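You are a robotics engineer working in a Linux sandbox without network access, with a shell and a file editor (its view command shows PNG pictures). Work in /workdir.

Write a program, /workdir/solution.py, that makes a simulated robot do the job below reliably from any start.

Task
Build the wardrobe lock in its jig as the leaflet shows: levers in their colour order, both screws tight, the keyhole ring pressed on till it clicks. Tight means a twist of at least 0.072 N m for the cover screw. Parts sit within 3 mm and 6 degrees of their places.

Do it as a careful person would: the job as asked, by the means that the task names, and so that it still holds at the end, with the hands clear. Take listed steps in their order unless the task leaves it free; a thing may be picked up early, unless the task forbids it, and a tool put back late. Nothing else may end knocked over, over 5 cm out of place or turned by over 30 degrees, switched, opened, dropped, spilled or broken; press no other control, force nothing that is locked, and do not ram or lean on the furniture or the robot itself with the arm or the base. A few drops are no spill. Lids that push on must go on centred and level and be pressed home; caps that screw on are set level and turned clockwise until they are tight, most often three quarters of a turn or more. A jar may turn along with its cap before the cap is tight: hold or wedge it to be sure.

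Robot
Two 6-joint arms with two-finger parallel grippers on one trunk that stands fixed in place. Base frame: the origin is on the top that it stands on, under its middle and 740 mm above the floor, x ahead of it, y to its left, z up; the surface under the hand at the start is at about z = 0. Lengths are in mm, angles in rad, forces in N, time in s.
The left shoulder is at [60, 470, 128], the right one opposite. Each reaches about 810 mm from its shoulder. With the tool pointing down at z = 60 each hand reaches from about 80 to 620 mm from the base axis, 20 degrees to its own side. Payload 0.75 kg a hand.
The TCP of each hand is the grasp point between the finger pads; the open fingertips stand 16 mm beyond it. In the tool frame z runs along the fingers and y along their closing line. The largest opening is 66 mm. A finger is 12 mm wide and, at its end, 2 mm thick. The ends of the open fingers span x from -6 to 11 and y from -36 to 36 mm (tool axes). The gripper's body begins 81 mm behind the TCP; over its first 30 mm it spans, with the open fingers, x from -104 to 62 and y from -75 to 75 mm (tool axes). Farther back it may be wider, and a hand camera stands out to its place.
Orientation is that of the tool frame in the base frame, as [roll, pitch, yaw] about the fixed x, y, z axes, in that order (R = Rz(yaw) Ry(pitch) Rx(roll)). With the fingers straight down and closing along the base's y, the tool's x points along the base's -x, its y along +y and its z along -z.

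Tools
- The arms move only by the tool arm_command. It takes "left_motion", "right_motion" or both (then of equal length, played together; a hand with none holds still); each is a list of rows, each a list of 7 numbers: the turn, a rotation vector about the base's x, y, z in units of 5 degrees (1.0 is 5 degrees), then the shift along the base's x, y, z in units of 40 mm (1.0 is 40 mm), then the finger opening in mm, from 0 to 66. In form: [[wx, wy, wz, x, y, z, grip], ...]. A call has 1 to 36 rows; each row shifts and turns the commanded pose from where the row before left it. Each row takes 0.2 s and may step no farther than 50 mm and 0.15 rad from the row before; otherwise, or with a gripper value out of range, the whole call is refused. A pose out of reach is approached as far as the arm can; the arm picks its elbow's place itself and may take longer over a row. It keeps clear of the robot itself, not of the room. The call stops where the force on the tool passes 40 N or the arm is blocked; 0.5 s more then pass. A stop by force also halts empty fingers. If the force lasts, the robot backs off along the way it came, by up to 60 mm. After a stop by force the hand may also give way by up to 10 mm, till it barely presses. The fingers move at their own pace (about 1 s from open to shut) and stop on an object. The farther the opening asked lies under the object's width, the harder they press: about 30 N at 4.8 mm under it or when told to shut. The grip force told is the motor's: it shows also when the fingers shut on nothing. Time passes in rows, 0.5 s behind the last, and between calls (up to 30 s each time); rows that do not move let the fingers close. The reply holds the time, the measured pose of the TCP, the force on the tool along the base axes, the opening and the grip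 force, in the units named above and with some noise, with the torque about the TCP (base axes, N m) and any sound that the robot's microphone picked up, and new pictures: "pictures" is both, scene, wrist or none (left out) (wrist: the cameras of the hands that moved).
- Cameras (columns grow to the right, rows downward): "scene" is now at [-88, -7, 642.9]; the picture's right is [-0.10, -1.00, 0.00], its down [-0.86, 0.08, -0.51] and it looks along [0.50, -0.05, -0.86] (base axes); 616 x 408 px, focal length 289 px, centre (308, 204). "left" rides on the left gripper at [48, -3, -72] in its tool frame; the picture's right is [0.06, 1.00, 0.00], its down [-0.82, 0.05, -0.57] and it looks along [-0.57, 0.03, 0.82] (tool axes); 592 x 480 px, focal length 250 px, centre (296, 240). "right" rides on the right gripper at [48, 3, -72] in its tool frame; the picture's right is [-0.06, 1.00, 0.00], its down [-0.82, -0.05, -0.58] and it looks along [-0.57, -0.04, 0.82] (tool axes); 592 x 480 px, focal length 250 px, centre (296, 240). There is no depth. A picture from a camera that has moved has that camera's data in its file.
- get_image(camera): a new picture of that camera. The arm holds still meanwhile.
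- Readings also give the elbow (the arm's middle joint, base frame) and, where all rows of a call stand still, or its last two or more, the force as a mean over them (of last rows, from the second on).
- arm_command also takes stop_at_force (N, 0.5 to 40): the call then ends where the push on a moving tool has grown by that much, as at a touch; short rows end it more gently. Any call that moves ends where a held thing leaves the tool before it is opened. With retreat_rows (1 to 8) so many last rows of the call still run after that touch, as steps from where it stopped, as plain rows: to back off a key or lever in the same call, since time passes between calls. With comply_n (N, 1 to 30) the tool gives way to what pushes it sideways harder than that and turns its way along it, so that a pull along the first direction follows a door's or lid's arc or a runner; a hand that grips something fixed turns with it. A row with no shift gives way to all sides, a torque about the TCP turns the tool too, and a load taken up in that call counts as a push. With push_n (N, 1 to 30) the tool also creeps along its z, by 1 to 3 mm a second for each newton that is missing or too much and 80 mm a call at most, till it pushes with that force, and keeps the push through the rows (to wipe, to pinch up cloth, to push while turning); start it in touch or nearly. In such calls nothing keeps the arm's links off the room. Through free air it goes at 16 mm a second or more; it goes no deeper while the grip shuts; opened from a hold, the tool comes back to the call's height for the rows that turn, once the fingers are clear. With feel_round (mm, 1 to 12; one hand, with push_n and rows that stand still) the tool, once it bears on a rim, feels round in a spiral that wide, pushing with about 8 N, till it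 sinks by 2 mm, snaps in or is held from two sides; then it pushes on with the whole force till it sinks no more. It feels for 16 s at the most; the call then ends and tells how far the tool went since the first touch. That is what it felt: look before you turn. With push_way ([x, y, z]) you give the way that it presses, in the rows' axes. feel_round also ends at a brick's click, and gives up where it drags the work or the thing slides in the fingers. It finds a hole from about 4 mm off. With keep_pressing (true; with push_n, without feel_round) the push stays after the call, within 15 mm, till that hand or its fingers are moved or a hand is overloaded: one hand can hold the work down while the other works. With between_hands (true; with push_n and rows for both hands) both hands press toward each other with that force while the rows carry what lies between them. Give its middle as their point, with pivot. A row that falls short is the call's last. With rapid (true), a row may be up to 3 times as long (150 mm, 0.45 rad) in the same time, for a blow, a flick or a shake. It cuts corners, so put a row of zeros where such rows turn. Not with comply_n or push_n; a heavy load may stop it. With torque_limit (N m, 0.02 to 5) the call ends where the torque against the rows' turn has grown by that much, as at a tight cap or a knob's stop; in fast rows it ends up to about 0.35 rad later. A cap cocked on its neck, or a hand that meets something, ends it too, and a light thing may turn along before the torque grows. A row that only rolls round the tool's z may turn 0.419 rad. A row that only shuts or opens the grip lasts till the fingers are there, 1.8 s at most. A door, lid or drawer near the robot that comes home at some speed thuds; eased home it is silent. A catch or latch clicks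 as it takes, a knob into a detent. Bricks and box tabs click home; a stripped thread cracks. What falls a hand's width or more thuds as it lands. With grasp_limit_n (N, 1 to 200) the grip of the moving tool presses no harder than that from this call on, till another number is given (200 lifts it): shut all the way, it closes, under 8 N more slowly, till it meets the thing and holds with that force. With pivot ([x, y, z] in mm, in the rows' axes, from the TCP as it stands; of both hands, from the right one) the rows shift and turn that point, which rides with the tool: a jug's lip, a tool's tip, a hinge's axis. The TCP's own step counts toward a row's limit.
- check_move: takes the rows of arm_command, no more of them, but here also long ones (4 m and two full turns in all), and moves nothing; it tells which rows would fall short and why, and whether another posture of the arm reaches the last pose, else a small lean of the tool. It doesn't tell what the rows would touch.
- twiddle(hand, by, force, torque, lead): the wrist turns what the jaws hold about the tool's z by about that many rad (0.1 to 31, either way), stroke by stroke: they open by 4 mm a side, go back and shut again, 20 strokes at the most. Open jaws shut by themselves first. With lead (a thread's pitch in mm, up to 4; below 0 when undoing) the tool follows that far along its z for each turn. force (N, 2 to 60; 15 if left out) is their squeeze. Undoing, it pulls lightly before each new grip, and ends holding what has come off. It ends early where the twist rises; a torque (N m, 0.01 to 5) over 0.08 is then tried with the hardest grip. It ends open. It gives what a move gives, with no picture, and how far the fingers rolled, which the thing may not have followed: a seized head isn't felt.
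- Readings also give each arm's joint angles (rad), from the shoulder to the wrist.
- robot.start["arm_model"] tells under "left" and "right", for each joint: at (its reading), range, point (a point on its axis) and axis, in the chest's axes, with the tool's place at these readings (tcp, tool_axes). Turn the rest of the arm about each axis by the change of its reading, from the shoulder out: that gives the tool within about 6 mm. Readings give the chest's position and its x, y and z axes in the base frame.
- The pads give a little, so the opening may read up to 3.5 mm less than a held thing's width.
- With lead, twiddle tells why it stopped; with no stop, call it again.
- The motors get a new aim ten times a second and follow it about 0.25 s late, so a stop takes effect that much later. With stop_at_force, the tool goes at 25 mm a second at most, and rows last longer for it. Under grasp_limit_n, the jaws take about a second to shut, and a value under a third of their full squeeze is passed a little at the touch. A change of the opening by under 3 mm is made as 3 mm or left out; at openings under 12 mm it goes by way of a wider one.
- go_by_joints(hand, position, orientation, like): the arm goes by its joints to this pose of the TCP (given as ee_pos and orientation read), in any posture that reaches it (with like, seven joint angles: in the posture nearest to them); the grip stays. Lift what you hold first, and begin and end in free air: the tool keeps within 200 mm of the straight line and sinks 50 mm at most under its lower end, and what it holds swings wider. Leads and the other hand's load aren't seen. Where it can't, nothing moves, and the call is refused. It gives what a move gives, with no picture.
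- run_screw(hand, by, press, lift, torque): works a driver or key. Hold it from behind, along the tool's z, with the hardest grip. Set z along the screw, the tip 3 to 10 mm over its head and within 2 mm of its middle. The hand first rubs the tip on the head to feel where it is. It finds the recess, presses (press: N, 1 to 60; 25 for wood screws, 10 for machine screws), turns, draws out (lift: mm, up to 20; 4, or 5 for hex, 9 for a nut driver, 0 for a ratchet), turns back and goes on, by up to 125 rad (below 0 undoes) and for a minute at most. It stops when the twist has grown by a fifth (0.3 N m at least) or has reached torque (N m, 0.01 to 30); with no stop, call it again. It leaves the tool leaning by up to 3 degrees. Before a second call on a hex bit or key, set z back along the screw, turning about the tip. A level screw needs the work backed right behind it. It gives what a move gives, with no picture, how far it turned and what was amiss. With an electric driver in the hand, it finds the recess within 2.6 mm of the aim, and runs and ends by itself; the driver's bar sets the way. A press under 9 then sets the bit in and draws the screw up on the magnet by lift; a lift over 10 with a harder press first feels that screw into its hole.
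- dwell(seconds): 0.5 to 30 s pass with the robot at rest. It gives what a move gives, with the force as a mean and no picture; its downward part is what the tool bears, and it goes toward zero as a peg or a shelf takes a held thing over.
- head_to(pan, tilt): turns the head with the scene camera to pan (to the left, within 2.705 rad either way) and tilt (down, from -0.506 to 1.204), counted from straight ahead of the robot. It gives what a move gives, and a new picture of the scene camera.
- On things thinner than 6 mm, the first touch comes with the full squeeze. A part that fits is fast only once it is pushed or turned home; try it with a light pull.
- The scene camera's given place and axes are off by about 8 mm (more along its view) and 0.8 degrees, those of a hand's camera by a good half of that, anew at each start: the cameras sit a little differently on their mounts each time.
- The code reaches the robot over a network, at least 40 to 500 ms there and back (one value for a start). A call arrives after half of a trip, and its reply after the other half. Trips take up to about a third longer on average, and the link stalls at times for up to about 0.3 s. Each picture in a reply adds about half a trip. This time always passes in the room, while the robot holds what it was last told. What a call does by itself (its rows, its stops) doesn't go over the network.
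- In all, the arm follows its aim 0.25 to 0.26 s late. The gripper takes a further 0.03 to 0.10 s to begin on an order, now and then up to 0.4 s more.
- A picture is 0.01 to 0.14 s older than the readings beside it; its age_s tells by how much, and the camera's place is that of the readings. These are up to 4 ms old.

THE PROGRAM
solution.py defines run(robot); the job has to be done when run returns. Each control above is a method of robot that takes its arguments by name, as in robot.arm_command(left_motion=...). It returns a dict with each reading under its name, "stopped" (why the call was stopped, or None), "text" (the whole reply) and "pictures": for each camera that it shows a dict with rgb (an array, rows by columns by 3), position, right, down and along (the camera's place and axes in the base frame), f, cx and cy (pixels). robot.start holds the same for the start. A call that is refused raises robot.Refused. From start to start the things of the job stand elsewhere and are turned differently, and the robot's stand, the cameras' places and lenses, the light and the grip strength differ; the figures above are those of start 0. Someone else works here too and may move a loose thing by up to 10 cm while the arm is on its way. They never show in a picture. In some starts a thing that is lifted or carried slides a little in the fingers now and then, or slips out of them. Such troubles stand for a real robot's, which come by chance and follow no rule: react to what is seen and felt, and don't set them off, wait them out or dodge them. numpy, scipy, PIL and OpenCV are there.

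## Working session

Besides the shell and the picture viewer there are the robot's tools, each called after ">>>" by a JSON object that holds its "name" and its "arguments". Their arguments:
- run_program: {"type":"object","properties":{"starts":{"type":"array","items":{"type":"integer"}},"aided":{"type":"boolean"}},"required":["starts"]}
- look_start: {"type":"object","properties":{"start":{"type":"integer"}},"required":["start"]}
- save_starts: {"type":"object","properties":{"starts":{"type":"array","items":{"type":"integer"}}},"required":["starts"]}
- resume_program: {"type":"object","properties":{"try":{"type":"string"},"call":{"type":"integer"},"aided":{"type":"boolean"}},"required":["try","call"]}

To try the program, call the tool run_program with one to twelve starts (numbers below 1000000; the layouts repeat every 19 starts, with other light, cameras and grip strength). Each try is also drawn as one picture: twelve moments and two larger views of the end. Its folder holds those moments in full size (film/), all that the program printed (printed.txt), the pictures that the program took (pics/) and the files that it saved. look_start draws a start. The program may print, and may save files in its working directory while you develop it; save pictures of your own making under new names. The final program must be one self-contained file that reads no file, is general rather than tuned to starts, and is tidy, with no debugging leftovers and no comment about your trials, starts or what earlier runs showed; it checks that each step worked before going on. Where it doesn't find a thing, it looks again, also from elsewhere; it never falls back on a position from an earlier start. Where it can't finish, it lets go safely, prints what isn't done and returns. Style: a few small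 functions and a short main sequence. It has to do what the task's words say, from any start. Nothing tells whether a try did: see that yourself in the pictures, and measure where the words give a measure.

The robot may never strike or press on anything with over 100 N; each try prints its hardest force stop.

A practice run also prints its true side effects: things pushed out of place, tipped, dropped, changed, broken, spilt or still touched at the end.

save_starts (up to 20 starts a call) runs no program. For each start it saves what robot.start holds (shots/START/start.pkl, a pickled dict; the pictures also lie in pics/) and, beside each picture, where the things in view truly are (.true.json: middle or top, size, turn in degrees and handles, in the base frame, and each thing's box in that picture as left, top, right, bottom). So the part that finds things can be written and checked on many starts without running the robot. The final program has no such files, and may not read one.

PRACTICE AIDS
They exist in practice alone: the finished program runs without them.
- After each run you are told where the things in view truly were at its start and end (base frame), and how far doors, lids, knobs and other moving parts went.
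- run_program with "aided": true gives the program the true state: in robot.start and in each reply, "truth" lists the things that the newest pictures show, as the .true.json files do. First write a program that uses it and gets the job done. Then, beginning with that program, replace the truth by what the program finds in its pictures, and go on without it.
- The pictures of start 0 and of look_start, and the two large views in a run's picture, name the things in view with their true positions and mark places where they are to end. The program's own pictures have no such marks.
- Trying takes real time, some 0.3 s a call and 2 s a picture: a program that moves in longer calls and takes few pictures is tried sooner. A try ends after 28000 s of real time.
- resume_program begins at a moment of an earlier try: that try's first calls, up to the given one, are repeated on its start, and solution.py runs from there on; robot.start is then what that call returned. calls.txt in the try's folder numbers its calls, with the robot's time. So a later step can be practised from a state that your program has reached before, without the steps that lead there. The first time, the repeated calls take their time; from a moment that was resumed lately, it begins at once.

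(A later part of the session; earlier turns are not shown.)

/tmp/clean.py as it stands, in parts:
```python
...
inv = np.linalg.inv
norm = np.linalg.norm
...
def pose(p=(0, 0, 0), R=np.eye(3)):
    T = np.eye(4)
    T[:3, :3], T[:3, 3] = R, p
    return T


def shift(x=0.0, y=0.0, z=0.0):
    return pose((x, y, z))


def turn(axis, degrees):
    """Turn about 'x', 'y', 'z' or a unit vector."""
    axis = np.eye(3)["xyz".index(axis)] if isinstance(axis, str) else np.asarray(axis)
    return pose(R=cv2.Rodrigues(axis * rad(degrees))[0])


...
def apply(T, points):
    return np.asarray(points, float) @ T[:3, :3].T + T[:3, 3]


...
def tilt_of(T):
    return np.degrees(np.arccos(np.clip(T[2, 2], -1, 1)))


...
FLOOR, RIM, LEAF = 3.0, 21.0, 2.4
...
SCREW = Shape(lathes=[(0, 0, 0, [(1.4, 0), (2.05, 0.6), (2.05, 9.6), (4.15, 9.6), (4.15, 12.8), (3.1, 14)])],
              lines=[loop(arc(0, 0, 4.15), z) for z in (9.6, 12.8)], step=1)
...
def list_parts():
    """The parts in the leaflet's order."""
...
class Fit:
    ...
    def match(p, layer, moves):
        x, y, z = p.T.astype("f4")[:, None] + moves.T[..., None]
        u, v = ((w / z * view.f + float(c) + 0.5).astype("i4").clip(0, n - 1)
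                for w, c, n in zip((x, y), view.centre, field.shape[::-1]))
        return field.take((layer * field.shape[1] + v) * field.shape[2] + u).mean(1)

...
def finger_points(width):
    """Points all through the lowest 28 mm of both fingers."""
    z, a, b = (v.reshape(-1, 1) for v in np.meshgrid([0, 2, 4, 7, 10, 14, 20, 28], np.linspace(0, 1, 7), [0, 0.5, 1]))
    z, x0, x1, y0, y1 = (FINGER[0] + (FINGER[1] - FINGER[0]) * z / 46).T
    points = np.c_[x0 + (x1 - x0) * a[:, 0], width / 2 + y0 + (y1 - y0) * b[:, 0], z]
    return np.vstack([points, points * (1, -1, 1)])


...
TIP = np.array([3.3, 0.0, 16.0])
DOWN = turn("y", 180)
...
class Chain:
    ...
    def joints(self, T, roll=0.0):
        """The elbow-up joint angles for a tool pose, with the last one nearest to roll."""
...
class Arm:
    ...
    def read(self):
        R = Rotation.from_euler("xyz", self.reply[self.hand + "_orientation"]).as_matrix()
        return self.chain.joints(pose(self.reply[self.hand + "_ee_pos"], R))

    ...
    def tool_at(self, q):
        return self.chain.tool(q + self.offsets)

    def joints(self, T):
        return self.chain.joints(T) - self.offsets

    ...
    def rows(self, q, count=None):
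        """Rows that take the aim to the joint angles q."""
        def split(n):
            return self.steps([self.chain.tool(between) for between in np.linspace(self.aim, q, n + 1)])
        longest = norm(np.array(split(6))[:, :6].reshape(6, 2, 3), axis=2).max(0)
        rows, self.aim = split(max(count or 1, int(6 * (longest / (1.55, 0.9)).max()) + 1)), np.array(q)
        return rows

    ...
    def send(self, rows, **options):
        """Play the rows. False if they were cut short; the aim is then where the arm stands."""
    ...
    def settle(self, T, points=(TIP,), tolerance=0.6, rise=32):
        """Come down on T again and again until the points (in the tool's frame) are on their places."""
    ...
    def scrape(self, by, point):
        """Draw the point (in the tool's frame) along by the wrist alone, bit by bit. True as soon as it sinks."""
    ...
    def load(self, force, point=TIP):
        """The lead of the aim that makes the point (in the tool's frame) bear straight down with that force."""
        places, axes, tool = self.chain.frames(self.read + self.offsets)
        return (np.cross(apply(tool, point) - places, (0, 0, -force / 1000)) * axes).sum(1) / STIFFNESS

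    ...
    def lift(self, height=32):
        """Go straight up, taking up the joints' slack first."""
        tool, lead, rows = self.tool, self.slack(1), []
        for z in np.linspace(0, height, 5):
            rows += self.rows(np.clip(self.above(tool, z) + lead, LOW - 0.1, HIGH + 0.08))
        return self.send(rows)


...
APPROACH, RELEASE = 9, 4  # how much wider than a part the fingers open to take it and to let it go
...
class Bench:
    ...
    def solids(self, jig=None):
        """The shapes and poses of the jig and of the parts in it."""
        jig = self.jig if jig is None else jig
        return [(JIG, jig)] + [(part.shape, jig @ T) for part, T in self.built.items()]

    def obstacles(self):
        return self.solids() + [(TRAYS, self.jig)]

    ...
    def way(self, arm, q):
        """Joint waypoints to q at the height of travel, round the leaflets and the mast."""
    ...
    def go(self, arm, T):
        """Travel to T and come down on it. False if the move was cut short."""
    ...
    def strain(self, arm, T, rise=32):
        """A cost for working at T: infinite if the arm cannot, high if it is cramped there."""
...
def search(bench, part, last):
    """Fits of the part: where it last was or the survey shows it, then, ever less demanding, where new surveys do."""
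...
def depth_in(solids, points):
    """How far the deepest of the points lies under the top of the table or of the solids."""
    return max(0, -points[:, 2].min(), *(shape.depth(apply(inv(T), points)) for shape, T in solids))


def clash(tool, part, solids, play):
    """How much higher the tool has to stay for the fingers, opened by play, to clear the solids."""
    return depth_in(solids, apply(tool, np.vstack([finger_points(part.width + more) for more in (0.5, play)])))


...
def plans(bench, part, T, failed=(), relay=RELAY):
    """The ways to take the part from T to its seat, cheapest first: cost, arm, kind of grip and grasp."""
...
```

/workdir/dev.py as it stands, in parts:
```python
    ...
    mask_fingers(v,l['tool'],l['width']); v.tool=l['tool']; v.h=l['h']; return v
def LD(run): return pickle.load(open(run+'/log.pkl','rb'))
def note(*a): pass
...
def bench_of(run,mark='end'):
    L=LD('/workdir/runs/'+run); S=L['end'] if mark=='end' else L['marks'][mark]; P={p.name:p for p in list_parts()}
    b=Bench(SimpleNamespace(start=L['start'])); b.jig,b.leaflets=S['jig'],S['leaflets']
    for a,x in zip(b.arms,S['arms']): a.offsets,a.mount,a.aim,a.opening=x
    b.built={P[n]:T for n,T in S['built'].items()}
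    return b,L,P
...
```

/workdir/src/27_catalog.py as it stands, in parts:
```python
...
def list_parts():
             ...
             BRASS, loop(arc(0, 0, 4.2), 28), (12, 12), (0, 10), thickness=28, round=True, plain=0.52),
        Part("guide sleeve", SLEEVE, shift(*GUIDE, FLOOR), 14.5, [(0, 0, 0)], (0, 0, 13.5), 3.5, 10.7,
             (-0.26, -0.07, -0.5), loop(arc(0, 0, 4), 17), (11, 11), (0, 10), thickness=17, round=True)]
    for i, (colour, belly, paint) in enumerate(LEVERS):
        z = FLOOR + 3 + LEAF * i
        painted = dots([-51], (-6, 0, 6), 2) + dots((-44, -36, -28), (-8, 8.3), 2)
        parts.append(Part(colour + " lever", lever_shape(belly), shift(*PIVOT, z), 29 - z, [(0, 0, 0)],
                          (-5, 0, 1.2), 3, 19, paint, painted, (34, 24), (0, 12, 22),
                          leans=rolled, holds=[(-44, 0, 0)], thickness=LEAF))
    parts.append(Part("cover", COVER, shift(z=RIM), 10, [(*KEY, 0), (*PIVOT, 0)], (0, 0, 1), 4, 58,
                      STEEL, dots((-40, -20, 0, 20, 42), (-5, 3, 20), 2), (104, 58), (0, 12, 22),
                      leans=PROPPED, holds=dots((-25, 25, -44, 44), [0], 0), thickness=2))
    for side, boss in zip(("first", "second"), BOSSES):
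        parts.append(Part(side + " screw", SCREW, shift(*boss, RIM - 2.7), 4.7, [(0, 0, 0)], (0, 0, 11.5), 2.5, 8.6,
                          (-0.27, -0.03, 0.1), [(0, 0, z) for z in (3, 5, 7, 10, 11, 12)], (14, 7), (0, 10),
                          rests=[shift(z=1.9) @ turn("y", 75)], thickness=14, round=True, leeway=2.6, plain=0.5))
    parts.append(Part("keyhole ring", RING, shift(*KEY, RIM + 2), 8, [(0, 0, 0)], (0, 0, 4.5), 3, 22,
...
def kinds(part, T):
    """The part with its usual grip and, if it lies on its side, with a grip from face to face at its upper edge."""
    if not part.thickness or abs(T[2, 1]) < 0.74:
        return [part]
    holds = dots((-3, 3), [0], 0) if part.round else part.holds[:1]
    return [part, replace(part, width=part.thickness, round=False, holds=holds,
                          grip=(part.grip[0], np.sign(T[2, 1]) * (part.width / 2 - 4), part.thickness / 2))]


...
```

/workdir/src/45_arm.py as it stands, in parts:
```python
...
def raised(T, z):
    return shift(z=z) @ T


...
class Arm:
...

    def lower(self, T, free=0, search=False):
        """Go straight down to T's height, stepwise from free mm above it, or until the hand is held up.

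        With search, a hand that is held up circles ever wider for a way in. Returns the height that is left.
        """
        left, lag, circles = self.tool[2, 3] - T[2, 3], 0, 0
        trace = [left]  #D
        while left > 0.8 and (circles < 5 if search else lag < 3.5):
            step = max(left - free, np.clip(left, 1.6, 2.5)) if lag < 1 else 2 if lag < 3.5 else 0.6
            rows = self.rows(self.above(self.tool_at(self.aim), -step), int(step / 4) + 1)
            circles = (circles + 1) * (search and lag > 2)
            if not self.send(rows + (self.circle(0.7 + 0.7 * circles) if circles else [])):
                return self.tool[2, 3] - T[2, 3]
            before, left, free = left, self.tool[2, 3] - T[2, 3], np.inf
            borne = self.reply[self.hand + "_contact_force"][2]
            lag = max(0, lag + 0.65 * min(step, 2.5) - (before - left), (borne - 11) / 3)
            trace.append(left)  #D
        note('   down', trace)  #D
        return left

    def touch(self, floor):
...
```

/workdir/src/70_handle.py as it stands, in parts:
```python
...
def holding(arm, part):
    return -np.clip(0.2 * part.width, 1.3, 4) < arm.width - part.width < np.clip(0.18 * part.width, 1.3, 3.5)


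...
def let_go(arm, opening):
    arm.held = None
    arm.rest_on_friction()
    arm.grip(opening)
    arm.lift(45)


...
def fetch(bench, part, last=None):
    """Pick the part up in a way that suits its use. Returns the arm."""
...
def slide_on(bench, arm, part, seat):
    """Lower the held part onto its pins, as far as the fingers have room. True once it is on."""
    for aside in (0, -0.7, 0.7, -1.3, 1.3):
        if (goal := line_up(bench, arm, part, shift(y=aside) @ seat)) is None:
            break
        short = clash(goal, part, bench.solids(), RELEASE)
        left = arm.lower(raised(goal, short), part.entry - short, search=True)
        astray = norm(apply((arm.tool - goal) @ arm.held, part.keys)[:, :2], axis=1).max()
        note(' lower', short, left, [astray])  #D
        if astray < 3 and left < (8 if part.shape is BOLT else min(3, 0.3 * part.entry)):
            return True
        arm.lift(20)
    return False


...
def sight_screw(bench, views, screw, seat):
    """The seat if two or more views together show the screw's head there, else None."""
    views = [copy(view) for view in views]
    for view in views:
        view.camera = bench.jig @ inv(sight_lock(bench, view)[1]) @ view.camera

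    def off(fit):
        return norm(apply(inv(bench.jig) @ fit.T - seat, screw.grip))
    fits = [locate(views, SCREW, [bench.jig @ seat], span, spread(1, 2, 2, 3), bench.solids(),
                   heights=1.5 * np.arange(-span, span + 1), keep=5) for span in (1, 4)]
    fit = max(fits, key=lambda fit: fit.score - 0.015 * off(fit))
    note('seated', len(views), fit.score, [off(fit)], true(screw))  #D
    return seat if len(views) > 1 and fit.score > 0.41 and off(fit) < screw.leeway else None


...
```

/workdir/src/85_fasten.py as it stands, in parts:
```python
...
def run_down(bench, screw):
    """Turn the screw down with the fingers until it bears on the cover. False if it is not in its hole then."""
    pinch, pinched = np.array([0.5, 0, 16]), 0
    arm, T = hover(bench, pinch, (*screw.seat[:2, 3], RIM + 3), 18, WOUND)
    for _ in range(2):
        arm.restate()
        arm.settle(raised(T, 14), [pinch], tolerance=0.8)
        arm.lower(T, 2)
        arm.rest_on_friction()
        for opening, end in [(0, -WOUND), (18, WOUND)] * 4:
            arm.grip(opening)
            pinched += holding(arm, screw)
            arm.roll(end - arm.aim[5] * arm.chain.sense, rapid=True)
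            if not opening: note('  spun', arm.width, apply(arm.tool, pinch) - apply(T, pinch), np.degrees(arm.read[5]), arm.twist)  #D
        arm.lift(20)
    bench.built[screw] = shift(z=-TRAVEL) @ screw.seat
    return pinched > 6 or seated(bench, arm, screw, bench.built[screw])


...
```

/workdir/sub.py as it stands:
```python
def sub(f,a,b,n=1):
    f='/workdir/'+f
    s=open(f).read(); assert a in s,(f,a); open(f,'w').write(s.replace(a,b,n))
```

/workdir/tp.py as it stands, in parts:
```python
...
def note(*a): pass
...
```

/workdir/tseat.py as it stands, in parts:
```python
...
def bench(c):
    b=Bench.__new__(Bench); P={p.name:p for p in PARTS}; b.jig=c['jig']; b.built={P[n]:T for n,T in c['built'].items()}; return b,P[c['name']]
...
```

View /workdir/v/a.png

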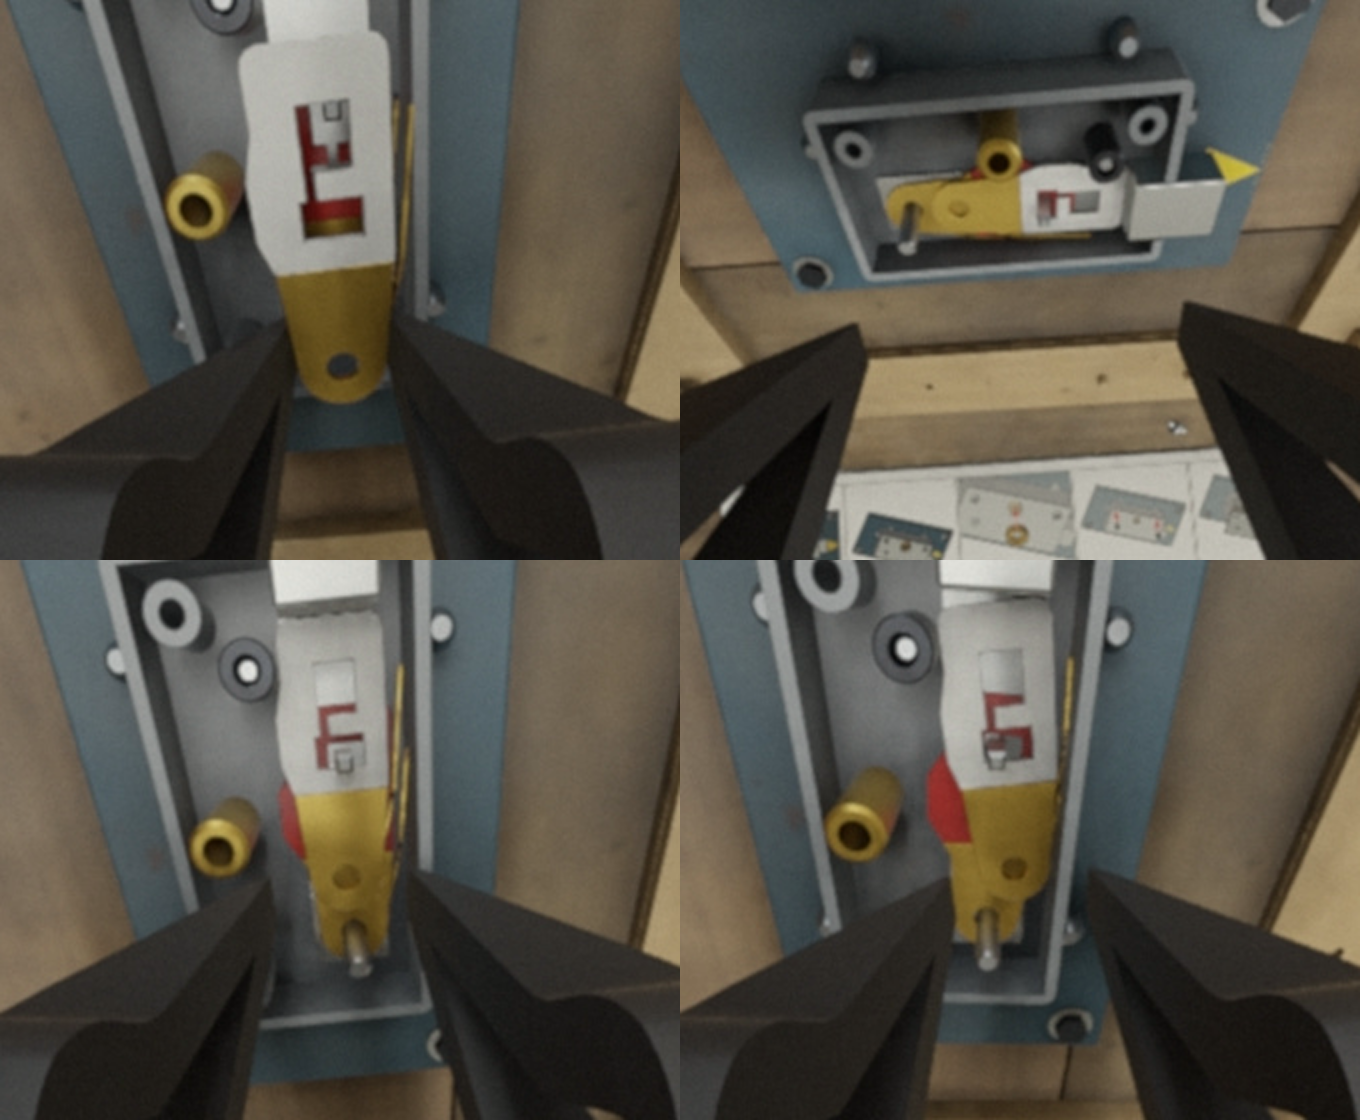

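```bash
cd /workdir && cat > tlow.py <<'EOF'
import glob,re,sys,numpy as np
num=lambda s:[float(x) for x in re.findall(r'-?\d+\.?\d*',s)]
n=0;hu=0
for run in sorted(sum((glob.glob('runs/'+a+'*') for a in sys.argv[1:]),[])):
    try: N=open(run+'/notes.txt').read().split('\n')
    except: continue
    part=None; plan=None; lastmiss=-9
    for i,l in enumerate(N):
        w=l.split()
        if len(w)<2: continue
        m=re.match(r'\S+ (inspect|refit) (\w+( lever| barrel| sleeve| ring| screw)?)',l)
        if m: part=m[2]
        if w[1]=='plan': plan=w[2][0]+w[4].split('.')[0]
        if w[1]=='miss': lastmiss=i; miss=num(l[l.index('['):])
        if 'left the tool' in l and lastmiss==i-1 and int(w[0].split('/')[0])-int(N[lastmiss].split('/')[0])>2: print(run[5:],w[0],part,plan,'SLIP after',int(w[0].split('/')[0])-int(N[lastmiss].split('/')[0]))
        if w[1]=='lower' and 'lever' in part and 'down' in N[i-1]:
            tr=np.array(num(N[i-1][N[i-1].index('['):])); n+=1
            d=-np.diff(tr); slow=[(tr[k+1]) for k in range(1,len(d)) if d[k]<0.8 and tr[k+1]>2.5]
            if len(slow)>1: hu+=1; print(run[5:],w[0],part,plan,'miss',miss[:2],'short',w[2],' '.join('%.1f'%x for x in tr),w[-1])
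print(n,hu)
EOF
python tlow.py 07 | cut -c1-170
```

```text
072_start19 230/52 red lever l-24 miss [0.8, -0.4] short 14.51 17.2 5.7 5.5 3.9 3.2 0.8 -0.8 -1.3]
072_start32 338/78 green lever l8 miss [-0.5, 0.1] short 5.43 16.0 9.5 7.0 6.5 6.4 4.6 3.9 -3.8 0.3]
072_start32 373/85 black lever l8 miss [-0.5, 0.0] short 2.88 18.7 8.2 7.3 7.1 6.5 6.0 -0.4 -0.2]
074_start20 209/50 red lever l-0 miss [0.4, 0.1] short 15.43 16.2 10.1 9.4 8.3 7.9 1.6 1.6 1.5 0.2 -1.1]
074_start20 248/59 red lever l-0 miss [-0.2, -0.4] short 13.61 19.4 9.8 9.5 8.1 7.7 -1.7 0.2]
074_start20 395/90 black lever l-0 miss [-0.2, -0.1] short 3.02 17.0 8.4 8.0 7.3 6.6 2.2 1.3 0.7 ]
074_start31 318/89 red lever l-24 miss [0.1, 0.2] short 10.45 23.6 11.7 11.6 9.5 6.2 6.1 6.0 5.9 5.9 5.2 5.2 5.2 -1.5]
074_start31 456/115 purple lever l-24 miss [0.5, 0.3] short 2.85 21.4 12.0 11.4 10.2 10.2 7.3 7.3 3.5 2.8 0.1 -1.3]
074_start31 568/134 black lever r-0 miss [-0.3, 0.8] short 0.12 20.1 11.2 10.5 8.8 8.7 7.1 6.7 5.6 4.3 2.4 2.2]
074_start35 229/56 red lever l-24 miss [-0.4, -0.0] short 16.30 13.0 7.8 6.1 6.1 5.4 -2.0 0.6]
075_start40 209/49 red lever l-16 miss [-0.3, 0.2] short 14.92 17.6 7.7 7.6 7.2 3.8 3.8 3.8 3.0 1.4 1.4 1.4 1.3 -3.6]
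075_start55 677/153 black lever r-0 miss [-0.1, 0.0] short 0.20 19.1 11.8 9.9 9.3 8.8 7.5 5.9 3.6 2.5 1.4 0.3 3.2]
076_start38 387/77 blue lever l-24 miss [0.0, -0.5] short 10.63 17.6 7.1 6.0 5.5 5.6 5.0 4.7 -3.8 [0.7]
076_start55 342/90 white lever r-0 SLIP after 10
183 13
```

```bash
cd /workdir && cat > tacc.py <<'EOF'
import glob,re,sys,numpy as np
for run in sorted(sum((glob.glob('runs/'+a+'*') for a in sys.argv[1:]),[])):
    try: N=open(run+'/notes.txt').read().split('\n')
    except: continue
    out=[]
    for i,l in enumerate(N):
        if re.search(r'done (first|second) screw wall',l):
            s=N[i-1]; m=re.match(r'\S+ seated (\d) (\S+) \[\s*(\S+)\]',s)
            if not m: continue
            t=[x for x in eval(s[s.index('[(['):]) if x[0][2]>25]
            out.append('%s/%s/%s%s'%(m[1],m[2],m[3],''.join(' BAD%d'%x[2] for x in t if x[2]>3)))
    sp=[]
    for i,l in enumerate(N):
        if ' spun ' in l:
            if 'spun' not in N[i-1]: sp.append('|')
            sp.append(l.split()[2].rstrip('0').rstrip('.'))
    print(run[5:8],run[14:],'; '.join(out),' '.join(sp))
EOF
python tacc.py 07 | cut -c1-200
```

```text
070 28  
071 28  
072 19  | 7.8 7.8 7.8 7.8 | 7.8 7.8 7.8 7.5
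072 20  
072 22  | 7.7 7.7 7.7 7.7 | 7.7 7.3 7.7 | 0 | 7.7 7.7 7.7 7.7 | 7.7 7.7 7.7 5.9
072 23  | 7.8 7.8 7.8 7.8 | 7.8 7.7 7.5 | 0 | 7.8 7.8 7.8 7.8 | 7.8 7.8 7.8 7.8
072 24  | 7.8 7.8 7.8 7.8 | 7.8 7.8 7.8 | 0 | 7.8 7.8 7.8 7.8 | 7.8 7.8 7.3 | 0
072 27  | 7.8 7.8 7.8 7.8 | 7.8 7.8 7.4 7.4 | 7.8 7.8 7.8 7.8 | 7.8 7.8 7.8 7.7
072 32  | 7.8 7.8 7.8 7.8 | 7.8 7.8 7.8 7.8 | 7.8 7.8 7.8 7.8 | 7.8 7.8 7.8 7.4
072 33  | 8 7.8 7.8 7.8 | 7.8 7.8 7.5 7.7 | 7.8 7.8 7.8 7.8 | 7.8 7.8 7.4 6.6
073 24  
074 20 3/0.45/1.8 BAD79; 2/0.55/1.6 BAD78; 2/0.56/2.2 | 13.8 13.5 2.6 2.3 | 0 0 0 0 | 7.8 7.8 7.8 7.8 | 7.3 7.5 7.5 7.5 | 7.8 7.8 7.8 7.8 | 7.8 7.8 7.8 | 0
074 24 2/0.71/2.; 2/0.55/1.7 | 7.8 7.8 7.8 7.8 | 7.8 7.8 7.5 | 0 | 7.8 7.8 7.8 7.8 | 7.8 7.8 7.3 | 0
074 25 2/0.63/1.2; 2/0.58/1.9 | 7.7 7.7 7.7 7.7 | 7.7 7.7 7.5 7.7 | 7.7 7.7 7.7 7.7 | 7.7 7.7 7.7 3.5
074 26 2/0.64/1.3; 2/0.62/1.2 | 7.8 7.8 7.8 7.8 | 7.8 7.8 7.8 7.8 | 7.8 7.8 7.8 7.8 | 7.8 7.8 7.8 7.8
074 30 2/0.73/0.6; 2/0.61/1.7 | 7.9 7.9 7.9 7.9 | 7.9 7.8 7.4 | 0 | 7.9 7.9 7.9 7.8 | 7.8 7.9 7.8 | 0
074 31 2/0.56/1.9; 2/0.53/1.5 | 7.9 7.9 7.9 7.9 | 7.9 7.9 7.3 7.6 | 7.9 7.9 7.9 7.6 | 7.9 7.6 | 0 0
074 35 2/0.80/1.2; 2/0.66/0.9 | 8 8 8 8 | 8 8 8 | 0 | 8 8 8 8 | 8 7.7 7.7 7.3
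074 37 2/0.62/1.4; 2/0.65/0.9 | 7.9 7.9 7.9 7.9 | 7.9 7.5 7.7 7.7 | 7.9 7.9 7.9 7.9 | 7.9 7.9 7.7 | 0
075 40 2/0.70/0.9; 2/0.67/1.3 | 7.8 7.8 7.8 7.8 | 7.8 7.8 7.6 7.6 | 7.8 7.8 7.8 7.8 | 7.8 7.8 7.8 | 0
075 44 2/0.74/1.5; 2/0.54/1.1 | 7.8 7.8 7.8 7.8 | 7.7 7.5 7.5 | 0 | 7.8 7.8 7.8 7.8 | 7.8 7.8 7.8 7.5
075 47  
075 48 2/0.57/0.8; 2/0.57/1.8 | 7.9 7.9 7.9 7.9 | 7.9 7.9 | 7.7 | 0 | 7.9 7.9 7.7 7.9 | 7.9 7.9 7.9 | 7.4
075 51 2/0.71/1.5; 2/0.65/1. | 7.9 7.9 7.9 7.9 | 7.9 7.9 7.6 7.6 | 7.9 7.9 7.9 7.9 | 7.9 7.9 7.9 7.9
075 52 2/0.62/1.9; 3/0.57/2. | 7.9 7.9 7.9 7.9 | 7.9 7.9 7.9 | 0 | 7.9 7.9 7.9 7.9 | 7.9 7.8 7.6 | 0
075 53 2/0.64/1.5; 2/0.67/2.6 BAD16; 2/0.68/1.4 | 7.8 8.1 7.8 8.1 | 7.8 7.8 7.8 7.6 | 0 0 0 0 | 0 0 0 0 | 7.8 8.1 7.8 7.8 | 7.8 7.8 7.6 | 0
075 55  
076 38 2/0.53/0.5; 2/0.57/1.2 | 8 8 8 8 | 8 7.7 7.3 7.3 | 7.7 7.7 7.7 7.7 | 7.7 7.3 7.3 | 0
076 39 2/0.60/1.8; 2/0.64/1.6 | 7.8 7.8 7.8 7.8 | 7.8 7.3 7.8 | 0 | 7.8 7.8 7.8 7.8 | 7.8 7.8 7.8 7.6
076 41 2/0.60/0.9; 2/0.59/1.8 | 7.7 7.9 7.7 7.7 | 7.7 7.7 7.9 | 0 | 7.7 7.7 7.7 7.7 | 7.5 7.5 7.5 | 0
076 42 2/0.59/1.7; 2/0.62/1.4 | 7.8 7.8 7.8 7.8 | 7.8 7.8 7.8 | 0 | 7.8 7.8 7.8 7.8 | 7.8 7.8 7.8 7.2
076 46 2/0.61/1.1; 2/0.56/0.6 | 8 8 8 8 | 8 8 8 6.4 | 8 8 8 8 | 7.6 7.2 7.6 7.6
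076 47 2/0.42/2.4 BAD63; 2/0.63/2. BAD63 | 13.6 7.7 2.6 2.6 | 2.6 2.6 0 0
076 50 2/0.56/2.2; 2/0.66/1. | 7.8 7.8 7.8 7.8 | 7.8 7.5 | 0 0 | 7.8 7.8 7.8 7.8 | 7.8 7.7 7.7 | 0
076 55  
```

```bash
cd /workdir && cat > t.py <<'EOF'
from dev import *
for run,c,name in [('072_start19',230,'red'),('072_start32',338,'green'),('072_start32',373,'black'),('074_start20',209,'red'),('074_start20',248,'red'),('074_start20',395,'black'),('074_start31',318,'red'),('074_start31',456,'purple'),('074_start31',568,'black'),('074_start35',229,'red'),('075_start40',209,'red'),('075_start55',677,'black'),('076_start38',387,'blue'),('076_start55',342,'white')]:
    b,L,P=bench_of(run); A={a.hand:a for a in b.arms}
    N=L['notes']; i=max(k for k,l in enumerate(N) if ' miss ' in l and int(l.split('/')[0])<c); c0=int(N[i].split('/')[0])
    res=next(l for l in N[i:] if ' seated ' in l or ' held ' in l)
    s=''
    for m in L['moves']:
        if c0-1<=m[0]<=c:
            a=A[m[1]]; r=apply(inv(b.jig)@a.tool_at(m[4]),TIP)
            if not s: r0=r; s=' '
            s+='%.1f,%.1f,%.1f:%.0f  '%(*(r-r0)[:2],r[2]-27.2,m[5][2])
    print(run,name,s,'\n    =>',res[:110])
EOF
python t.py
```

```text
072_start19 red  0.0,0.0,9.8:5  -0.2,0.5,-1.7:6  0.1,0.6,-1.8:4  0.3,-0.6,-3.4:5  0.7,-0.3,-4.1:5  1.1,-0.3,-6.5:6  1.0,-0.4,-8.1:6   
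    => 235/53 seated 0.76 off 0.24 askew 0.86 False [([312, -89, 19], -90, 0)]
072_start32 green  0.0,0.0,8.2:5  0.0,-0.4,1.7:5  0.3,0.0,-0.8:5  0.6,-0.1,-1.3:8  1.0,0.3,-1.4:11  1.4,0.5,-3.2:16  1.6,0.3,-3.9:18  -0.2,0.3,-11.5:5   
    => 343/79 seated 0.63 off 0.47 askew 2.05 False [([210, 11, 29], -89, 0)]
072_start32 black  0.0,0.0,9.6:4  0.7,1.2,-1.0:5  0.8,1.3,-1.8:9  0.9,1.4,-2.1:15  1.2,1.6,-2.7:13  1.5,1.8,-3.1:18  0.3,1.1,-9.5:7   
    => 378/86 seated 0.63 off 0.30 askew 1.56 False [([212, 11, 31], -91, 0)]
074_start20 red  0.0,0.0,6.1:5  1.3,0.4,-0.0:9  1.5,0.5,-0.7:12  1.8,0.5,-1.7:14  2.1,0.5,-2.2:14  0.4,0.4,-8.5:5  0.4,0.4,-8.5:10  0.4,0.4,-8.6:14  1.3,0.5,-9.9:14   
    => 214/51 seated 0.45 off 2.95 askew 0.53 False [([211, 9, 30], -90, 20)]
074_start20 red  0.0,0.0,11.0:6  0.1,-0.1,1.4:7  0.5,-0.1,1.1:10  0.7,-0.1,-0.3:14  0.9,-0.0,-0.7:14  -0.6,0.6,-10.0:-1   
    => 253/60 seated 0.79 off 0.29 askew 2.16 False [([210, 11, 19], -87, 0)]
074_start20 black  0.0,0.0,7.9:7  -0.6,-0.1,-0.6:5  -0.0,0.3,-1.1:9  0.1,0.3,-1.8:10  0.3,0.4,-2.5:15  -0.5,1.4,-6.9:5  -0.3,1.3,-7.8:9  -0.1,1.4,-8.4:9   
    => 400/91 seated 0.77 off 0.43 askew 1.72 False [([212, 11, 31], -90, 0)]
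074_start31 red  0.0,0.0,15.9:5  0.1,0.2,4.0:7  0.4,0.2,3.9:7  0.5,-0.3,1.8:5  0.6,-0.6,-1.5:8  0.8,-0.5,-1.6:14  0.9,-0.5,-1.7:14  1.0,-0.5,-1.7:15  1.0,-0.5,-1.7:12  1.5,-0.3,-2.4:11  1.5,-0.3,-2.4:9  1.6,-0.2,-2.4:8   
    => 320/90  held 0.56 208 [ -0.1  -0.1  -2.4  -0.3 -17.5   0.4] [([311, -88, 37], -90, 19)]
074_start31 purple  0.0,0.0,10.9:5  -0.7,-0.0,1.5:5  0.1,0.5,1.0:7  0.2,0.6,-0.2:6  0.3,0.6,-0.2:6  1.2,-0.4,-3.2:2  1.2,-0.4,-3.2:4  1.8,-0.4,-6.9:4  1.7,-0.7,-7.6:7  1.6,-0.5,-10.3:6   
    => 461/116 seated 0.76 off 0.33 askew 1.49 False [([311, -89, 26], -87, 0)]
074_start31 black  0.0,0.0,11.1:5  0.2,0.3,2.2:5  0.2,0.2,1.5:8  -0.0,0.4,-0.2:9  -0.0,0.4,-0.3:15  0.2,0.3,-1.9:16  0.0,0.2,-2.3:13  -0.2,0.4,-3.4:13  -1.3,0.5,-4.7:14  -1.4,0.6,-6.6:13   
    => 573/135 seated 0.67 off 0.47 askew 1.51 False [([312, -89, 31], -92, 0)]
074_start35 red  0.0,0.0,4.9:2  -0.1,0.0,-0.3:3  -0.4,0.4,-2.0:7  -0.3,0.5,-2.0:6  -0.1,0.8,-2.7:9  -0.6,0.4,-10.0:3   
    => 234/57 seated 0.68 off 0.30 askew 1.15 False [([312, -89, 19], -90, 0)]
075_start40 red  0.0,0.0,8.9:4  0.1,0.4,-1.0:8  0.2,0.4,-1.1:6  1.0,0.9,-1.5:8  0.3,0.1,-4.9:11  0.5,0.1,-4.9:14  1.2,0.1,-4.8:16  2.7,0.2,-5.7:7  2.9,0.2,-7.3:5  3.7,0.4,-7.2:14  4.0,0.5,-7.2:5  4.0,0.5,-7.3:13   
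    => 214/50 seated 0.52 off 6.60 askew 4.27 False [([261, -90, 31], -89, 20)]
075_start55 black  0.0,0.0,10.0:6  -0.5,0.8,2.7:8  -0.9,0.8,0.8:13  -0.9,1.0,0.2:15  -1.2,1.1,-0.4:16  -2.5,1.3,-1.7:13  -3.1,1.4,-3.4:12  -3.4,1.6,-5.7:11  -3.4,1.8,-6.7:15  -3.2,1.8,-7.8:16  -3.2,1.8,-8.9:20   
    => 682/154 seated 0.38 off 5.20 askew 1.61 False [([264, -132, 36], -92, 12)]
076_start38 blue  0.0,0.0,9.8:4  0.3,1.6,-0.7:7  0.9,1.6,-1.8:9  1.2,1.7,-2.2:13  1.4,1.8,-2.1:12  1.8,2.0,-2.8:7  1.4,2.0,-3.0:10  -0.8,0.5,-11.6:4   
    => 392/78 seated 0.81 off 0.18 askew 1.87 False [([311, -88, 24], -91, 0)]
076_start55 white  0.0,0.0,8.9:5  0.8,-0.2,-0.1:5  -0.1,0.0,-1.2:8  -0.4,0.8,-3.5:8  -0.3,1.0,-5.5:10  -0.9,1.7,-6.0:12  -1.1,1.9,-6.5:16  -1.1,1.8,-7.4:17  -0.7,2.0,-9.4:16  -0.9,2.1,-10.6:18   
    => 342/90    !! arm_command stopped in row 4 (right hand): the held thing left the tool; the commanded pose is no
```

```bash
cd /workdir && cat > t.py <<'EOF'
from dev import *
import re
num=lambda s:[float(x) for x in re.findall(r'-?\d+\.?\d*',s)]
n=0
for run in sorted(glob.glob('runs/07[2-6]*')):
    try: L=pickle.load(open(run+'/log.pkl','rb'))
    except Exception: continue
    P={p.name:p for p in list_parts()} if n==0 else P
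    N=L['notes']; F={m[0]:m[5][2] for m in L['moves']}
    for i,l in enumerate(N):
        w=l.split()
        m=re.match(r'\S+ (inspect|refit) (\w+( lever| barrel| sleeve| ring| screw)?)',l)
        if m: part=m[2]
        if w[1]=='lower' and 'lever' in part and 'down' in N[i-1]:
            tr=np.array(num(N[i-1][N[i-1].index('['):]))[1:]; c=int(l.split('/')[0]); n+=1
            f=np.array([F.get(k,0) for k in range(c-len(tr)+1,c+1)]); depth=P[part].entry-float(w[2])-tr
            res=next((x for x in N[i:] if ' seated ' in x or ' held ' in x),'')
            sel=(depth>4.5)&(tr>=3)
            bad=' held ' in res or 'done' not in N[N.index(res)+1]+N[N.index(res)+2]
            if (sel.any() and f[sel].max()>11) or bad: print(run[5:],c,part,' '.join('%.1f:%.0f'%x for x in zip(depth,f)),'left %.1f'%tr[-1],'BAD '+res[res.index('[(['):] if bad and '[([' in res else '')
print(n)
EOF
python t.py | cut -c1-220
```

```text
074_start20 209 red lever -2.5:9 -1.8:12 -0.7:14 -0.3:14 6.0:5 6.0:10 6.1:14 7.4:14 left 0.2 BAD [([211, 9, 30], -90, 20)]
074_start31 318 red lever 0.9:7 1.0:7 3.1:5 6.4:8 6.5:14 6.6:14 6.7:15 6.7:12 7.4:11 7.4:9 7.4:8 left 5.2 BAD [([311, -88, 37], -90, 19)]
074_start31 568 black lever -0.3:5 0.4:8 2.1:9 2.2:15 3.8:16 4.2:13 5.3:13 6.6:14 8.5:13 left 2.4 
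075_start40 209 red lever 0.4:8 0.5:6 0.9:8 4.3:11 4.3:14 4.3:16 5.1:7 6.7:5 6.7:14 6.7:5 6.8:13 left 1.3 BAD [([261, -90, 31], -89, 20)]
075_start55 677 black lever -1.0:8 0.9:13 1.5:15 2.0:16 3.3:13 4.9:12 7.2:11 8.3:15 9.4:16 10.5:20 left 0.3 BAD [([264, -132, 36], -92, 12)]
183
```

```bash
cd /workdir && python - <<'EOF'
from sub import sub
sub('src/45_arm.py','''    def lower(self, T, free=0, search=False):''','''    def lower(self, T, free=0, search=False, wary=0):''')
sub('src/45_arm.py','''        With search, a hand that is held up circles ever wider for a way in. Returns the height that is left.
''','''        With search, a hand that is held up circles ever wider for a way in, but for the last wary mm,
        in which a light load ends the move. Returns the height that is left.
''')
sub('src/45_arm.py','''            trace.append(left)  #D
''','''            trace.append(left)  #D
            if left < wary and borne > 13:
                break
''')
sub('src/70_handle.py','''        left = arm.lower(raised(goal, short), part.entry - short, search=True)
''','''        free = part.entry - short
        wary = free - 4.5 if "lever" in part.name else 0  # a lever that tips in the fingers jams on its pin
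        left = arm.lower(raised(goal, short), free, search=True, wary=wary)
''')
sub('src/70_handle.py','''    return seat if len(views) > 1 and fit.score > 0.41 and off(fit) < screw.leeway else None
''','''    enough = 0.48 if seat is screw.seat else 0.41  # less of it shows once it is run down
    return seat if len(views) > 1 and fit.score > enough and off(fit) < screw.leeway else None
''')
sub('src/85_fasten.py','''            pinched += holding(arm, screw)
''','''            pinched += holding(arm, screw)
            if not pinched:
                let_go(arm, 18)
                del bench.built[screw]
                return False
''')
sub('src/27_catalog.py','''    """The part with its usual grip and, if it lies on its side, with a grip from face to face at its upper edge."""
''','''    """The part with its usual grip and, if it lies on its side, with a grip from face to face at its upper edge.

    A screw that stands on its head is gripped by its shank.
    """
    if part.shape is SCREW and tilt_of(T) > 150:
        return [replace(part, width=3, grip=(0, 0, 2.5))]
''')
EOF
python odd.py 076 | grep -v "start47\|start55" | cut -c1-200 | head -90
```

```text
## 076_start38
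  94/29 bolt 161s refit×1 plan×2 lower×2 seated×3 seat(0.69 2.29 2.52) seat(0.73 2.27 0.83)
  277/60 white lever 166s inspect×2 refit×2 plan×3 relay×1
  426/86 green lever 152s refit×2 plan×3 relay×1
  505/99 black lever 66s seated×2 seat(0.00 0.36 0.62)
  615/124 first screw 114s touch×2
  704/133 second screw 438s inspect×2 refit×4 plan×5 blocked×1 touch×4 miss×6 seated×8 815:SLIP
  994/164 second screw secured 98s 1034:SLIP
  1041/166 cover secured 198s stroke×3 -0.01/0.03 0.15/0.24 0.16/0.22
## 076_start39
  94/29 bolt 72s seated×2 seat(0.70 1.67 2.14) seat(0.77 1.43 0.66)
  365/86 cover 75s inspect×2
  438/106 first screw 112s inspect×2 touch×1
  507/117 second screw 235s inspect×3 touch×1
  605/138 first screw secured 116s 645:SLIP
  703/141 cover secured 204s stroke×2 0.20/0.33 0.22/0.29
## 076_start41
  263/61 blue lever 124s refit×1 plan×2 relay×1
  389/85 black lever 158s refit×2 plan×3 relay×1
  529/115 first screw 108s touch×1
  603/125 second screw 115s inspect×2 touch×1
  670/133 first screw secured 110s 709:SLIP
  716/134 second screw secured 122s 759:SLIP
  767/136 cover secured 203s stroke×2 swung×3 0.14/0.23 0.14/0.22
## 076_start42
  445/100 first screw 96s touch×1
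  511/109 second screw 388s inspect×6 refit×1 plan×2 relay×1 touch×1
  645/147 first screw secured 114s 686:SLIP
  743/150 cover secured 170s stroke×2 0.17/0.26 0.20/0.30
## 076_start46
  92/30 bolt 64s seat(0.70 1.45 1.97)
  193/48 red lever 118s refit×1 plan×2 relay×1
  308/70 purple lever 178s inspect×2 refit×3 plan×4 dragged×1 349:SLIP
  463/97 cover 76s miss×5
  539/118 first screw 89s touch×1
  605/127 cover secured 188s refit×1 plan×2 blocked×1 relay×1 touch×1
  731/137 second screw 140s refit×1 touch×2
  926/146 cover secured 296s inspect×2 refit×3 plan×2 stroke×2 swung×7 seated×2 0.16/0.25 0.18/0.27
  161/41 guide sleeve 102s inspect×3 refit×1 plan×2 again×1
  267/66 blue lever 177s refit×3 plan×4 relay×1
  361/82 purple lever 115s refit×1 plan×2 relay×1
  418/92 green lever 120s refit×1 plan×2 relay×1
  573/126 first screw 167s inspect×2 refit×1 plan×2 touch×2 seated×5
  667/145 second screw 84s touch×1
  716/151 END -1501s inspect×126 refit×14 plan×13 blocked×5 dragged×2 again×33 seated×3 816:FORCE
## 076_start50
  163/42 guide sleeve 112s inspect×3 refit×1 plan×2 again×1
  362/84 black lever 233s refit×3 plan×4 blocked×1 dragged×1
  529/117 first screw 104s touch×1
  589/126 second screw 106s inspect×2 touch×1
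  637/134 first screw secured 124s 673:FORCE
  683/135 second screw secured 118s 703:FORCE 725:SLIP
  732/137 cover secured 188s stroke×2 0.17/0.22 0.20/0.29
  124/35 key barrel 156s inspect×3
  189/55 guide sleeve 159s inspect×3 lower×2 miss×5
  262/77 red lever 122s refit×1 plan×2 relay×1
  319/87 END -740s inspect×39 refit×56 plan×57 blocked×44 dragged×15 again×19 seated×4 342:SLIP seat(0.30 0.43 1.27) seat(0.31 1.30 0.93) 395:FORCE 447:FORCE 497:FORCE 548:FORCE 633:FORCE 685:FORCE 74
```

```bash
cd /workdir && cat > t.py <<'EOF'
from dev import *
b,L,P=bench_of('076_start55'); part=P['white lever']; print([p.name for p in b.built])
base=b.jig@shift(-16)@part.seat
st=pose((-26,0,0))
for dy,a in ((0,0),(0,-8),(0,-15),(-2,-15),(-3,-20)):
    T=base@shift(0,dy)@st@turn('z',a)@inv(st)
    w=plans(b,part,T)
    print(dy,a,apply(inv(b.jig)@T,part.grip),[(round(c,1),arm.hand,round(np.degrees(np.arctan2(g[2,0],-g[2,2]))),apply(g,TIP)[:2].round(1).tolist(),round(clash(T@g,k,b.obstacles(),APPROACH),1)) for c,arm,k,g in w[:3]])
EOF
python t.py | sed 's/np.float64//g'; sed -n '/^def drag/,/^def fetch/p' src/70_handle.py
```

```text
['case', 'bolt', 'key barrel', 'guide sleeve', 'red lever']
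0 0 [11.  10.   9.6] [((25.8), 'right', 16, [-5.8, -2.7], (12.6)), ((27.1), 'right', 0, [-5.0, -2.7], (14.4)), ((27.5), 'right', 8, [-5.4, -2.7], (12.2))]
0 -8 [10.8   7.08  9.6 ] [((23.1), 'right', 16, [-5.8, 0.0], (14.5)), ((23.7), 'right', 24, [-6.2, 0.0], (11.2)), ((25.0), 'right', -32, [-6.6, 0.0], (11.8))]
0 -15 [10.28  4.56  9.6 ] [((23.7), 'right', 24, [-6.2, 2.7], (12.2)), ((24.5), 'right', -24, [-6.2, 2.7], (11.5)), ((25.2), 'right', 16, [-5.8, 2.7], (12.2))]
-2 -15 [10.28  2.56  9.6 ] [((35.9), 'right', 0, [-49.0, 0.0], (15.0)), ((37.2), 'right', 0, [-49.0, 0.0], (15.0)), ((37.3), 'right', 0, [-49.0, -2.7], (15.0))]
-3 -20 [ 9.73 -0.18  9.6 ] [((37.2), 'right', 0, [-49.0, 0.0], (15.0)), ((38.5), 'right', 0, [-49.0, -2.7], (15.0)), ((38.5), 'right', 0, [-49.0, 2.7], (15.0))]
def drag(bench, part, T):
    """Draw a part that cannot be gripped where it lies into the open, under the shut fingers. Returns its new pose."""
    def cost(step):
        rubs = [depth_in(bench.obstacles(), apply(T, part.shape.points) + k * step) for k in (0.2, 0.4, 0.7, 1)]
        return sum(rubs) + min((way[0] for way in plans(bench, part, pose(step) @ T)), default=30) + norm(step) / 30

    def effort(arm, tool):
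        blocked = depth_in(bench.obstacles(), apply(tool, finger_points(0)))
        return bench.strain(arm, tool) + bench.strain(arm, pose(step) @ tool) + blocked
    step = min((apply(turn("z", yaw), (far, 0, 0)) for far in (20, 45) for yaw in range(0, 360, 30)), key=cost)
    tools = [pose(apply(T, part.middle)) @ turn("z", yaw) @ turn("y", pitch) @ DOWN @ pose(-TIP)
             for yaw in range(0, 360, 30) for pitch in (0, 20)]
    arm, tool = min(product(bench.arms, tools), key=lambda way: effort(*way))
    arm.opening = 0
    arrived = np.isfinite(bench.strain(arm, tool)) and bench.go(arm, raised(tool, 25))
    if arrived and arm.settle(raised(tool, 20), tolerance=1):
        arm.lower(raised(tool, -3), 12)
        arm.send(arm.rows(arm.joints(pose(step) @ arm.tool_at(arm.aim)), 10), stop_at_force=25)
        note(' dragged', step, (arm.tool - tool)[:3, 3])  #D
    arm.lift(45)
    return pose(step) @ T


def fetch(bench, part, last=None):
```

```bash
cd /workdir && cat > t.py <<'EOF'
from dev import *
for run in ('076_start55','076_start39','076_start38'):
  b,L,P=bench_of(run); part=P['white lever']; b.built={P[n]:P[n].seat for n in ['case', 'bolt', 'key barrel', 'guide sleeve', 'red lever']}
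  part.holds=[(-44,0,0),(6,0,0)]
  base=b.jig@shift(-15.3)@part.seat
  st=pose((-26,0,0))
  for dy,a in ((0,0),(0,-8),(0,-15),(-2,-15),(-3,-20)):
    T=base@shift(0,dy)@st@turn('z',a)@inv(st)
    w=plans(b,part,T)
    print(dy,a,apply(inv(b.jig)@T,part.grip),[(round(c,1),arm.hand[0],round(np.degrees(np.arcsin(-g[0,2]))),apply(g,TIP)[:2].round(1).tolist(),[round(clash(T@g,k,[o],APPROACH)) for o in b.solids()[1:]]) for c,arm,k,g in w[:2]])
EOF
python t.py | sed 's/np.float64//g'
```

```text
0 0 [11.7 10.   9.6] [((13.0), 'r', 0, [1.0, -2.7], [7, 0, 0, 0, 2]), ((15.1), 'r', -8, [1.4, -2.7], [8, 0, 0, 0, 2])]
0 -8 [11.5   7.08  9.6 ] [((11.1), 'r', 16, [0.2, 0.0], [6, 1, 0, 0, 3]), ((11.2), 'r', 8, [0.6, 0.0], [7, 0, 0, 0, 2])]
0 -15 [10.98  4.56  9.6 ] [((18.0), 'r', 24, [-6.2, 2.7], [8, 1, 11, 0, 4]), ((18.6), 'r', 16, [0.2, 2.7], [9, 1, 0, 0, 3])]
-2 -15 [10.98  2.56  9.6 ] [((28.8), 'r', 24, [-0.2, 2.7], [13, 1, 0, 0, 4]), ((29.4), 'r', 0, [1.0, 2.7], [8, 0, 13, 0, 2])]
-3 -20 [10.43 -0.18  9.6 ] [((35.3), 'r', 0, [-49.0, 0.0], [14, 13, 0, 13, 0]), ((36.7), 'r', 0, [-49.0, -2.7], [14, 13, 0, 13, 0])]
0 0 [11.7 10.   9.6] [((12.6), 'l', 0, [1.0, -2.7], [7, 0, 0, 0, 2]), ((13.1), 'r', 0, [1.0, -2.7], [7, 0, 0, 0, 2])]
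0 -8 [11.5   7.08  9.6 ] [((10.8), 'l', 8, [0.6, 0.0], [7, 0, 0, 0, 2]), ((11.3), 'l', 16, [0.2, 0.0], [6, 1, 0, 0, 3])]
0 -15 [10.98  4.56  9.6 ] [((18.3), 'l', 8, [0.6, 2.7], [7, 0, 8, 0, 2]), ((18.8), 'l', 16, [0.2, 2.7], [9, 1, 0, 0, 3])]
-2 -15 [10.98  2.56  9.6 ] [((28.8), 'r', 24, [-0.2, 2.7], [13, 1, 0, 0, 4]), ((29.0), 'l', 0, [1.0, 2.7], [8, 0, 13, 0, 2])]
-3 -20 [10.43 -0.18  9.6 ] [((33.8), 'l', 0, [-49.0, 0.0], [14, 13, 0, 13, 0]), ((35.2), 'l', 0, [-49.0, -2.7], [14, 13, 0, 13, 0])]
0 0 [11.7 10.   9.6] [((13.0), 'r', 0, [1.0, -2.7], [7, 0, 0, 0, 2]), ((15.1), 'r', -8, [1.4, -2.7], [8, 0, 0, 0, 2])]
0 -8 [11.5   7.08  9.6 ] [((11.1), 'r', 16, [0.2, 0.0], [6, 1, 0, 0, 3]), ((11.2), 'r', 8, [0.6, 0.0], [7, 0, 0, 0, 2])]
0 -15 [10.98  4.56  9.6 ] [((17.4), 'r', 32, [-6.6, 2.7], [8, 2, 11, 0, 4]), ((18.0), 'r', 24, [-6.2, 2.7], [8, 1, 11, 0, 4])]
-2 -15 [10.98  2.56  9.6 ] [((28.8), 'r', 24, [-0.2, 2.7], [13, 1, 0, 0, 4]), ((29.4), 'r', 0, [1.0, 2.7], [8, 0, 13, 0, 2])]
-3 -20 [10.43 -0.18  9.6 ] [((34.1), 'r', 0, [-49.0, 0.0], [14, 13, 0, 13, 0]), ((35.3), 'r', 0, [-49.0, 0.0], [14, 13, 0, 13, 0])]
```

```bash
cd /workdir && python - <<'EOF'
s=open('src/70_handle.py').read()
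a=s.index('def drag('); b=s.index('def fetch(')
s=s[:a]+'''def way_out(bench, part, T):
    """The place at which to drag the part, and the step that takes it into the open."""
    def cost(step):
        rubs = [depth_in(bench.obstacles(), apply(T, part.shape.points) + k * step) for k in (0.2, 0.4, 0.7, 1)]
        return sum(rubs) + min((way[0] for way in plans(bench, part, pose(step) @ T)), default=30) + norm(step) / 30
    x, y, z = apply(inv(bench.jig) @ T, part.grip)
    if "lever" in part.name and abs(x) < 49 and 7 < abs(y) < 26 and z < RIM:  # in the case: its heel off the wall
        return apply(T, part.grip), bench.jig[:3, 1] * (np.copysign(5, y) - y)
    steps = [apply(turn("z", yaw), (far, 0, 0)) for far in (20, 45) for yaw in range(0, 360, 30)]
    return apply(T, part.middle), min(steps, key=cost)


def drag(bench, part, T):
    """Draw a part that cannot be gripped where it lies into the open, under the shut fingers. Returns its new pose."""
    def cost(arm, tool):
        blocked = depth_in(bench.obstacles(), apply(tool, finger_points(0)))
        return bench.strain(arm, tool) + bench.strain(arm, pose(step) @ tool) + blocked
    place, step = way_out(bench, part, T)
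    tools = [pose(place) @ turn("z", yaw) @ turn("y", pitch) @ DOWN @ pose(-TIP)
             for yaw in range(0, 360, 30) for pitch in (0, 20)]
    arm, tool = min(product(bench.arms, tools), key=lambda way: cost(*way))
    arm.opening = 0
    arrived = np.isfinite(bench.strain(arm, tool)) and bench.go(arm, raised(tool, 25))
    if arrived and arm.settle(raised(tool, 20), tolerance=1):
        arm.lower(raised(tool, -3), 12)
        if norm(step) < 19:
            arm.scrape(step, TIP)
        else:
            arm.send(arm.rows(arm.joints(pose(step) @ arm.tool_at(arm.aim)), 10), stop_at_force=25)
        note(' dragged', step, (arm.tool - tool)[:3, 3])  #D
    arm.lift(45)
    return pose(step) @ T


'''+s[b:]
open('src/70_handle.py','w').write(s)
from sub import sub
sub('src/27_catalog.py','holds=[(-44, 0, 0)], thickness=LEAF','holds=[(-44, 0, 0), (6, 0, 0)], thickness=LEAF')
EOF
cat exp.py; grep -n "" runs/076_start55/calls.txt | sed -n '344,352p' | cut -c1-150
```

```text
def _run(robot):
    arm = Arm(robot, 'right'); out = []
    here = arm.chain.tool(arm.read); S = arm.chain.shoulder
    first = True
    for bearing, yaw, pitch, roll, z in product((40,), (-80, -60, -40, -20, 0, 30), (-20, -10, 0, 10), (0, -20, 20), (15, 45, 75)):
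        R = turn('z', bearing + yaw) @ turn('x', roll) @ turn('y', pitch) @ DOWN
        rs = np.arange(250, 105, -5)
        poses = [pose((S[0] + r * np.cos(rad(bearing)), S[1] + r * np.sin(rad(bearing)), z)) @ R for r in rs]
        try:
            r = robot._r.check_move(right_motion=arm.steps([here] + poses))
        except robot.Refused as e:
            r = dict(text=str(e))
        if first: print(r.keys(), r['text'][:900]); first = False
        out.append((bearing, yaw, pitch, roll, z, poses, r['text']))
    pickle.dump(out, open('probe.pkl', 'wb'))
344:344 789.7 s arm_command
345:345 791.3 s arm_command
346:346 796.9 s arm_command
347:347 797.0 s get_image
348:348 805.1 s arm_command
349:349 805.2 s get_image
350:350 810.0 s arm_command
351:351 810.1 s get_image
352:352 815.0 s arm_command
```

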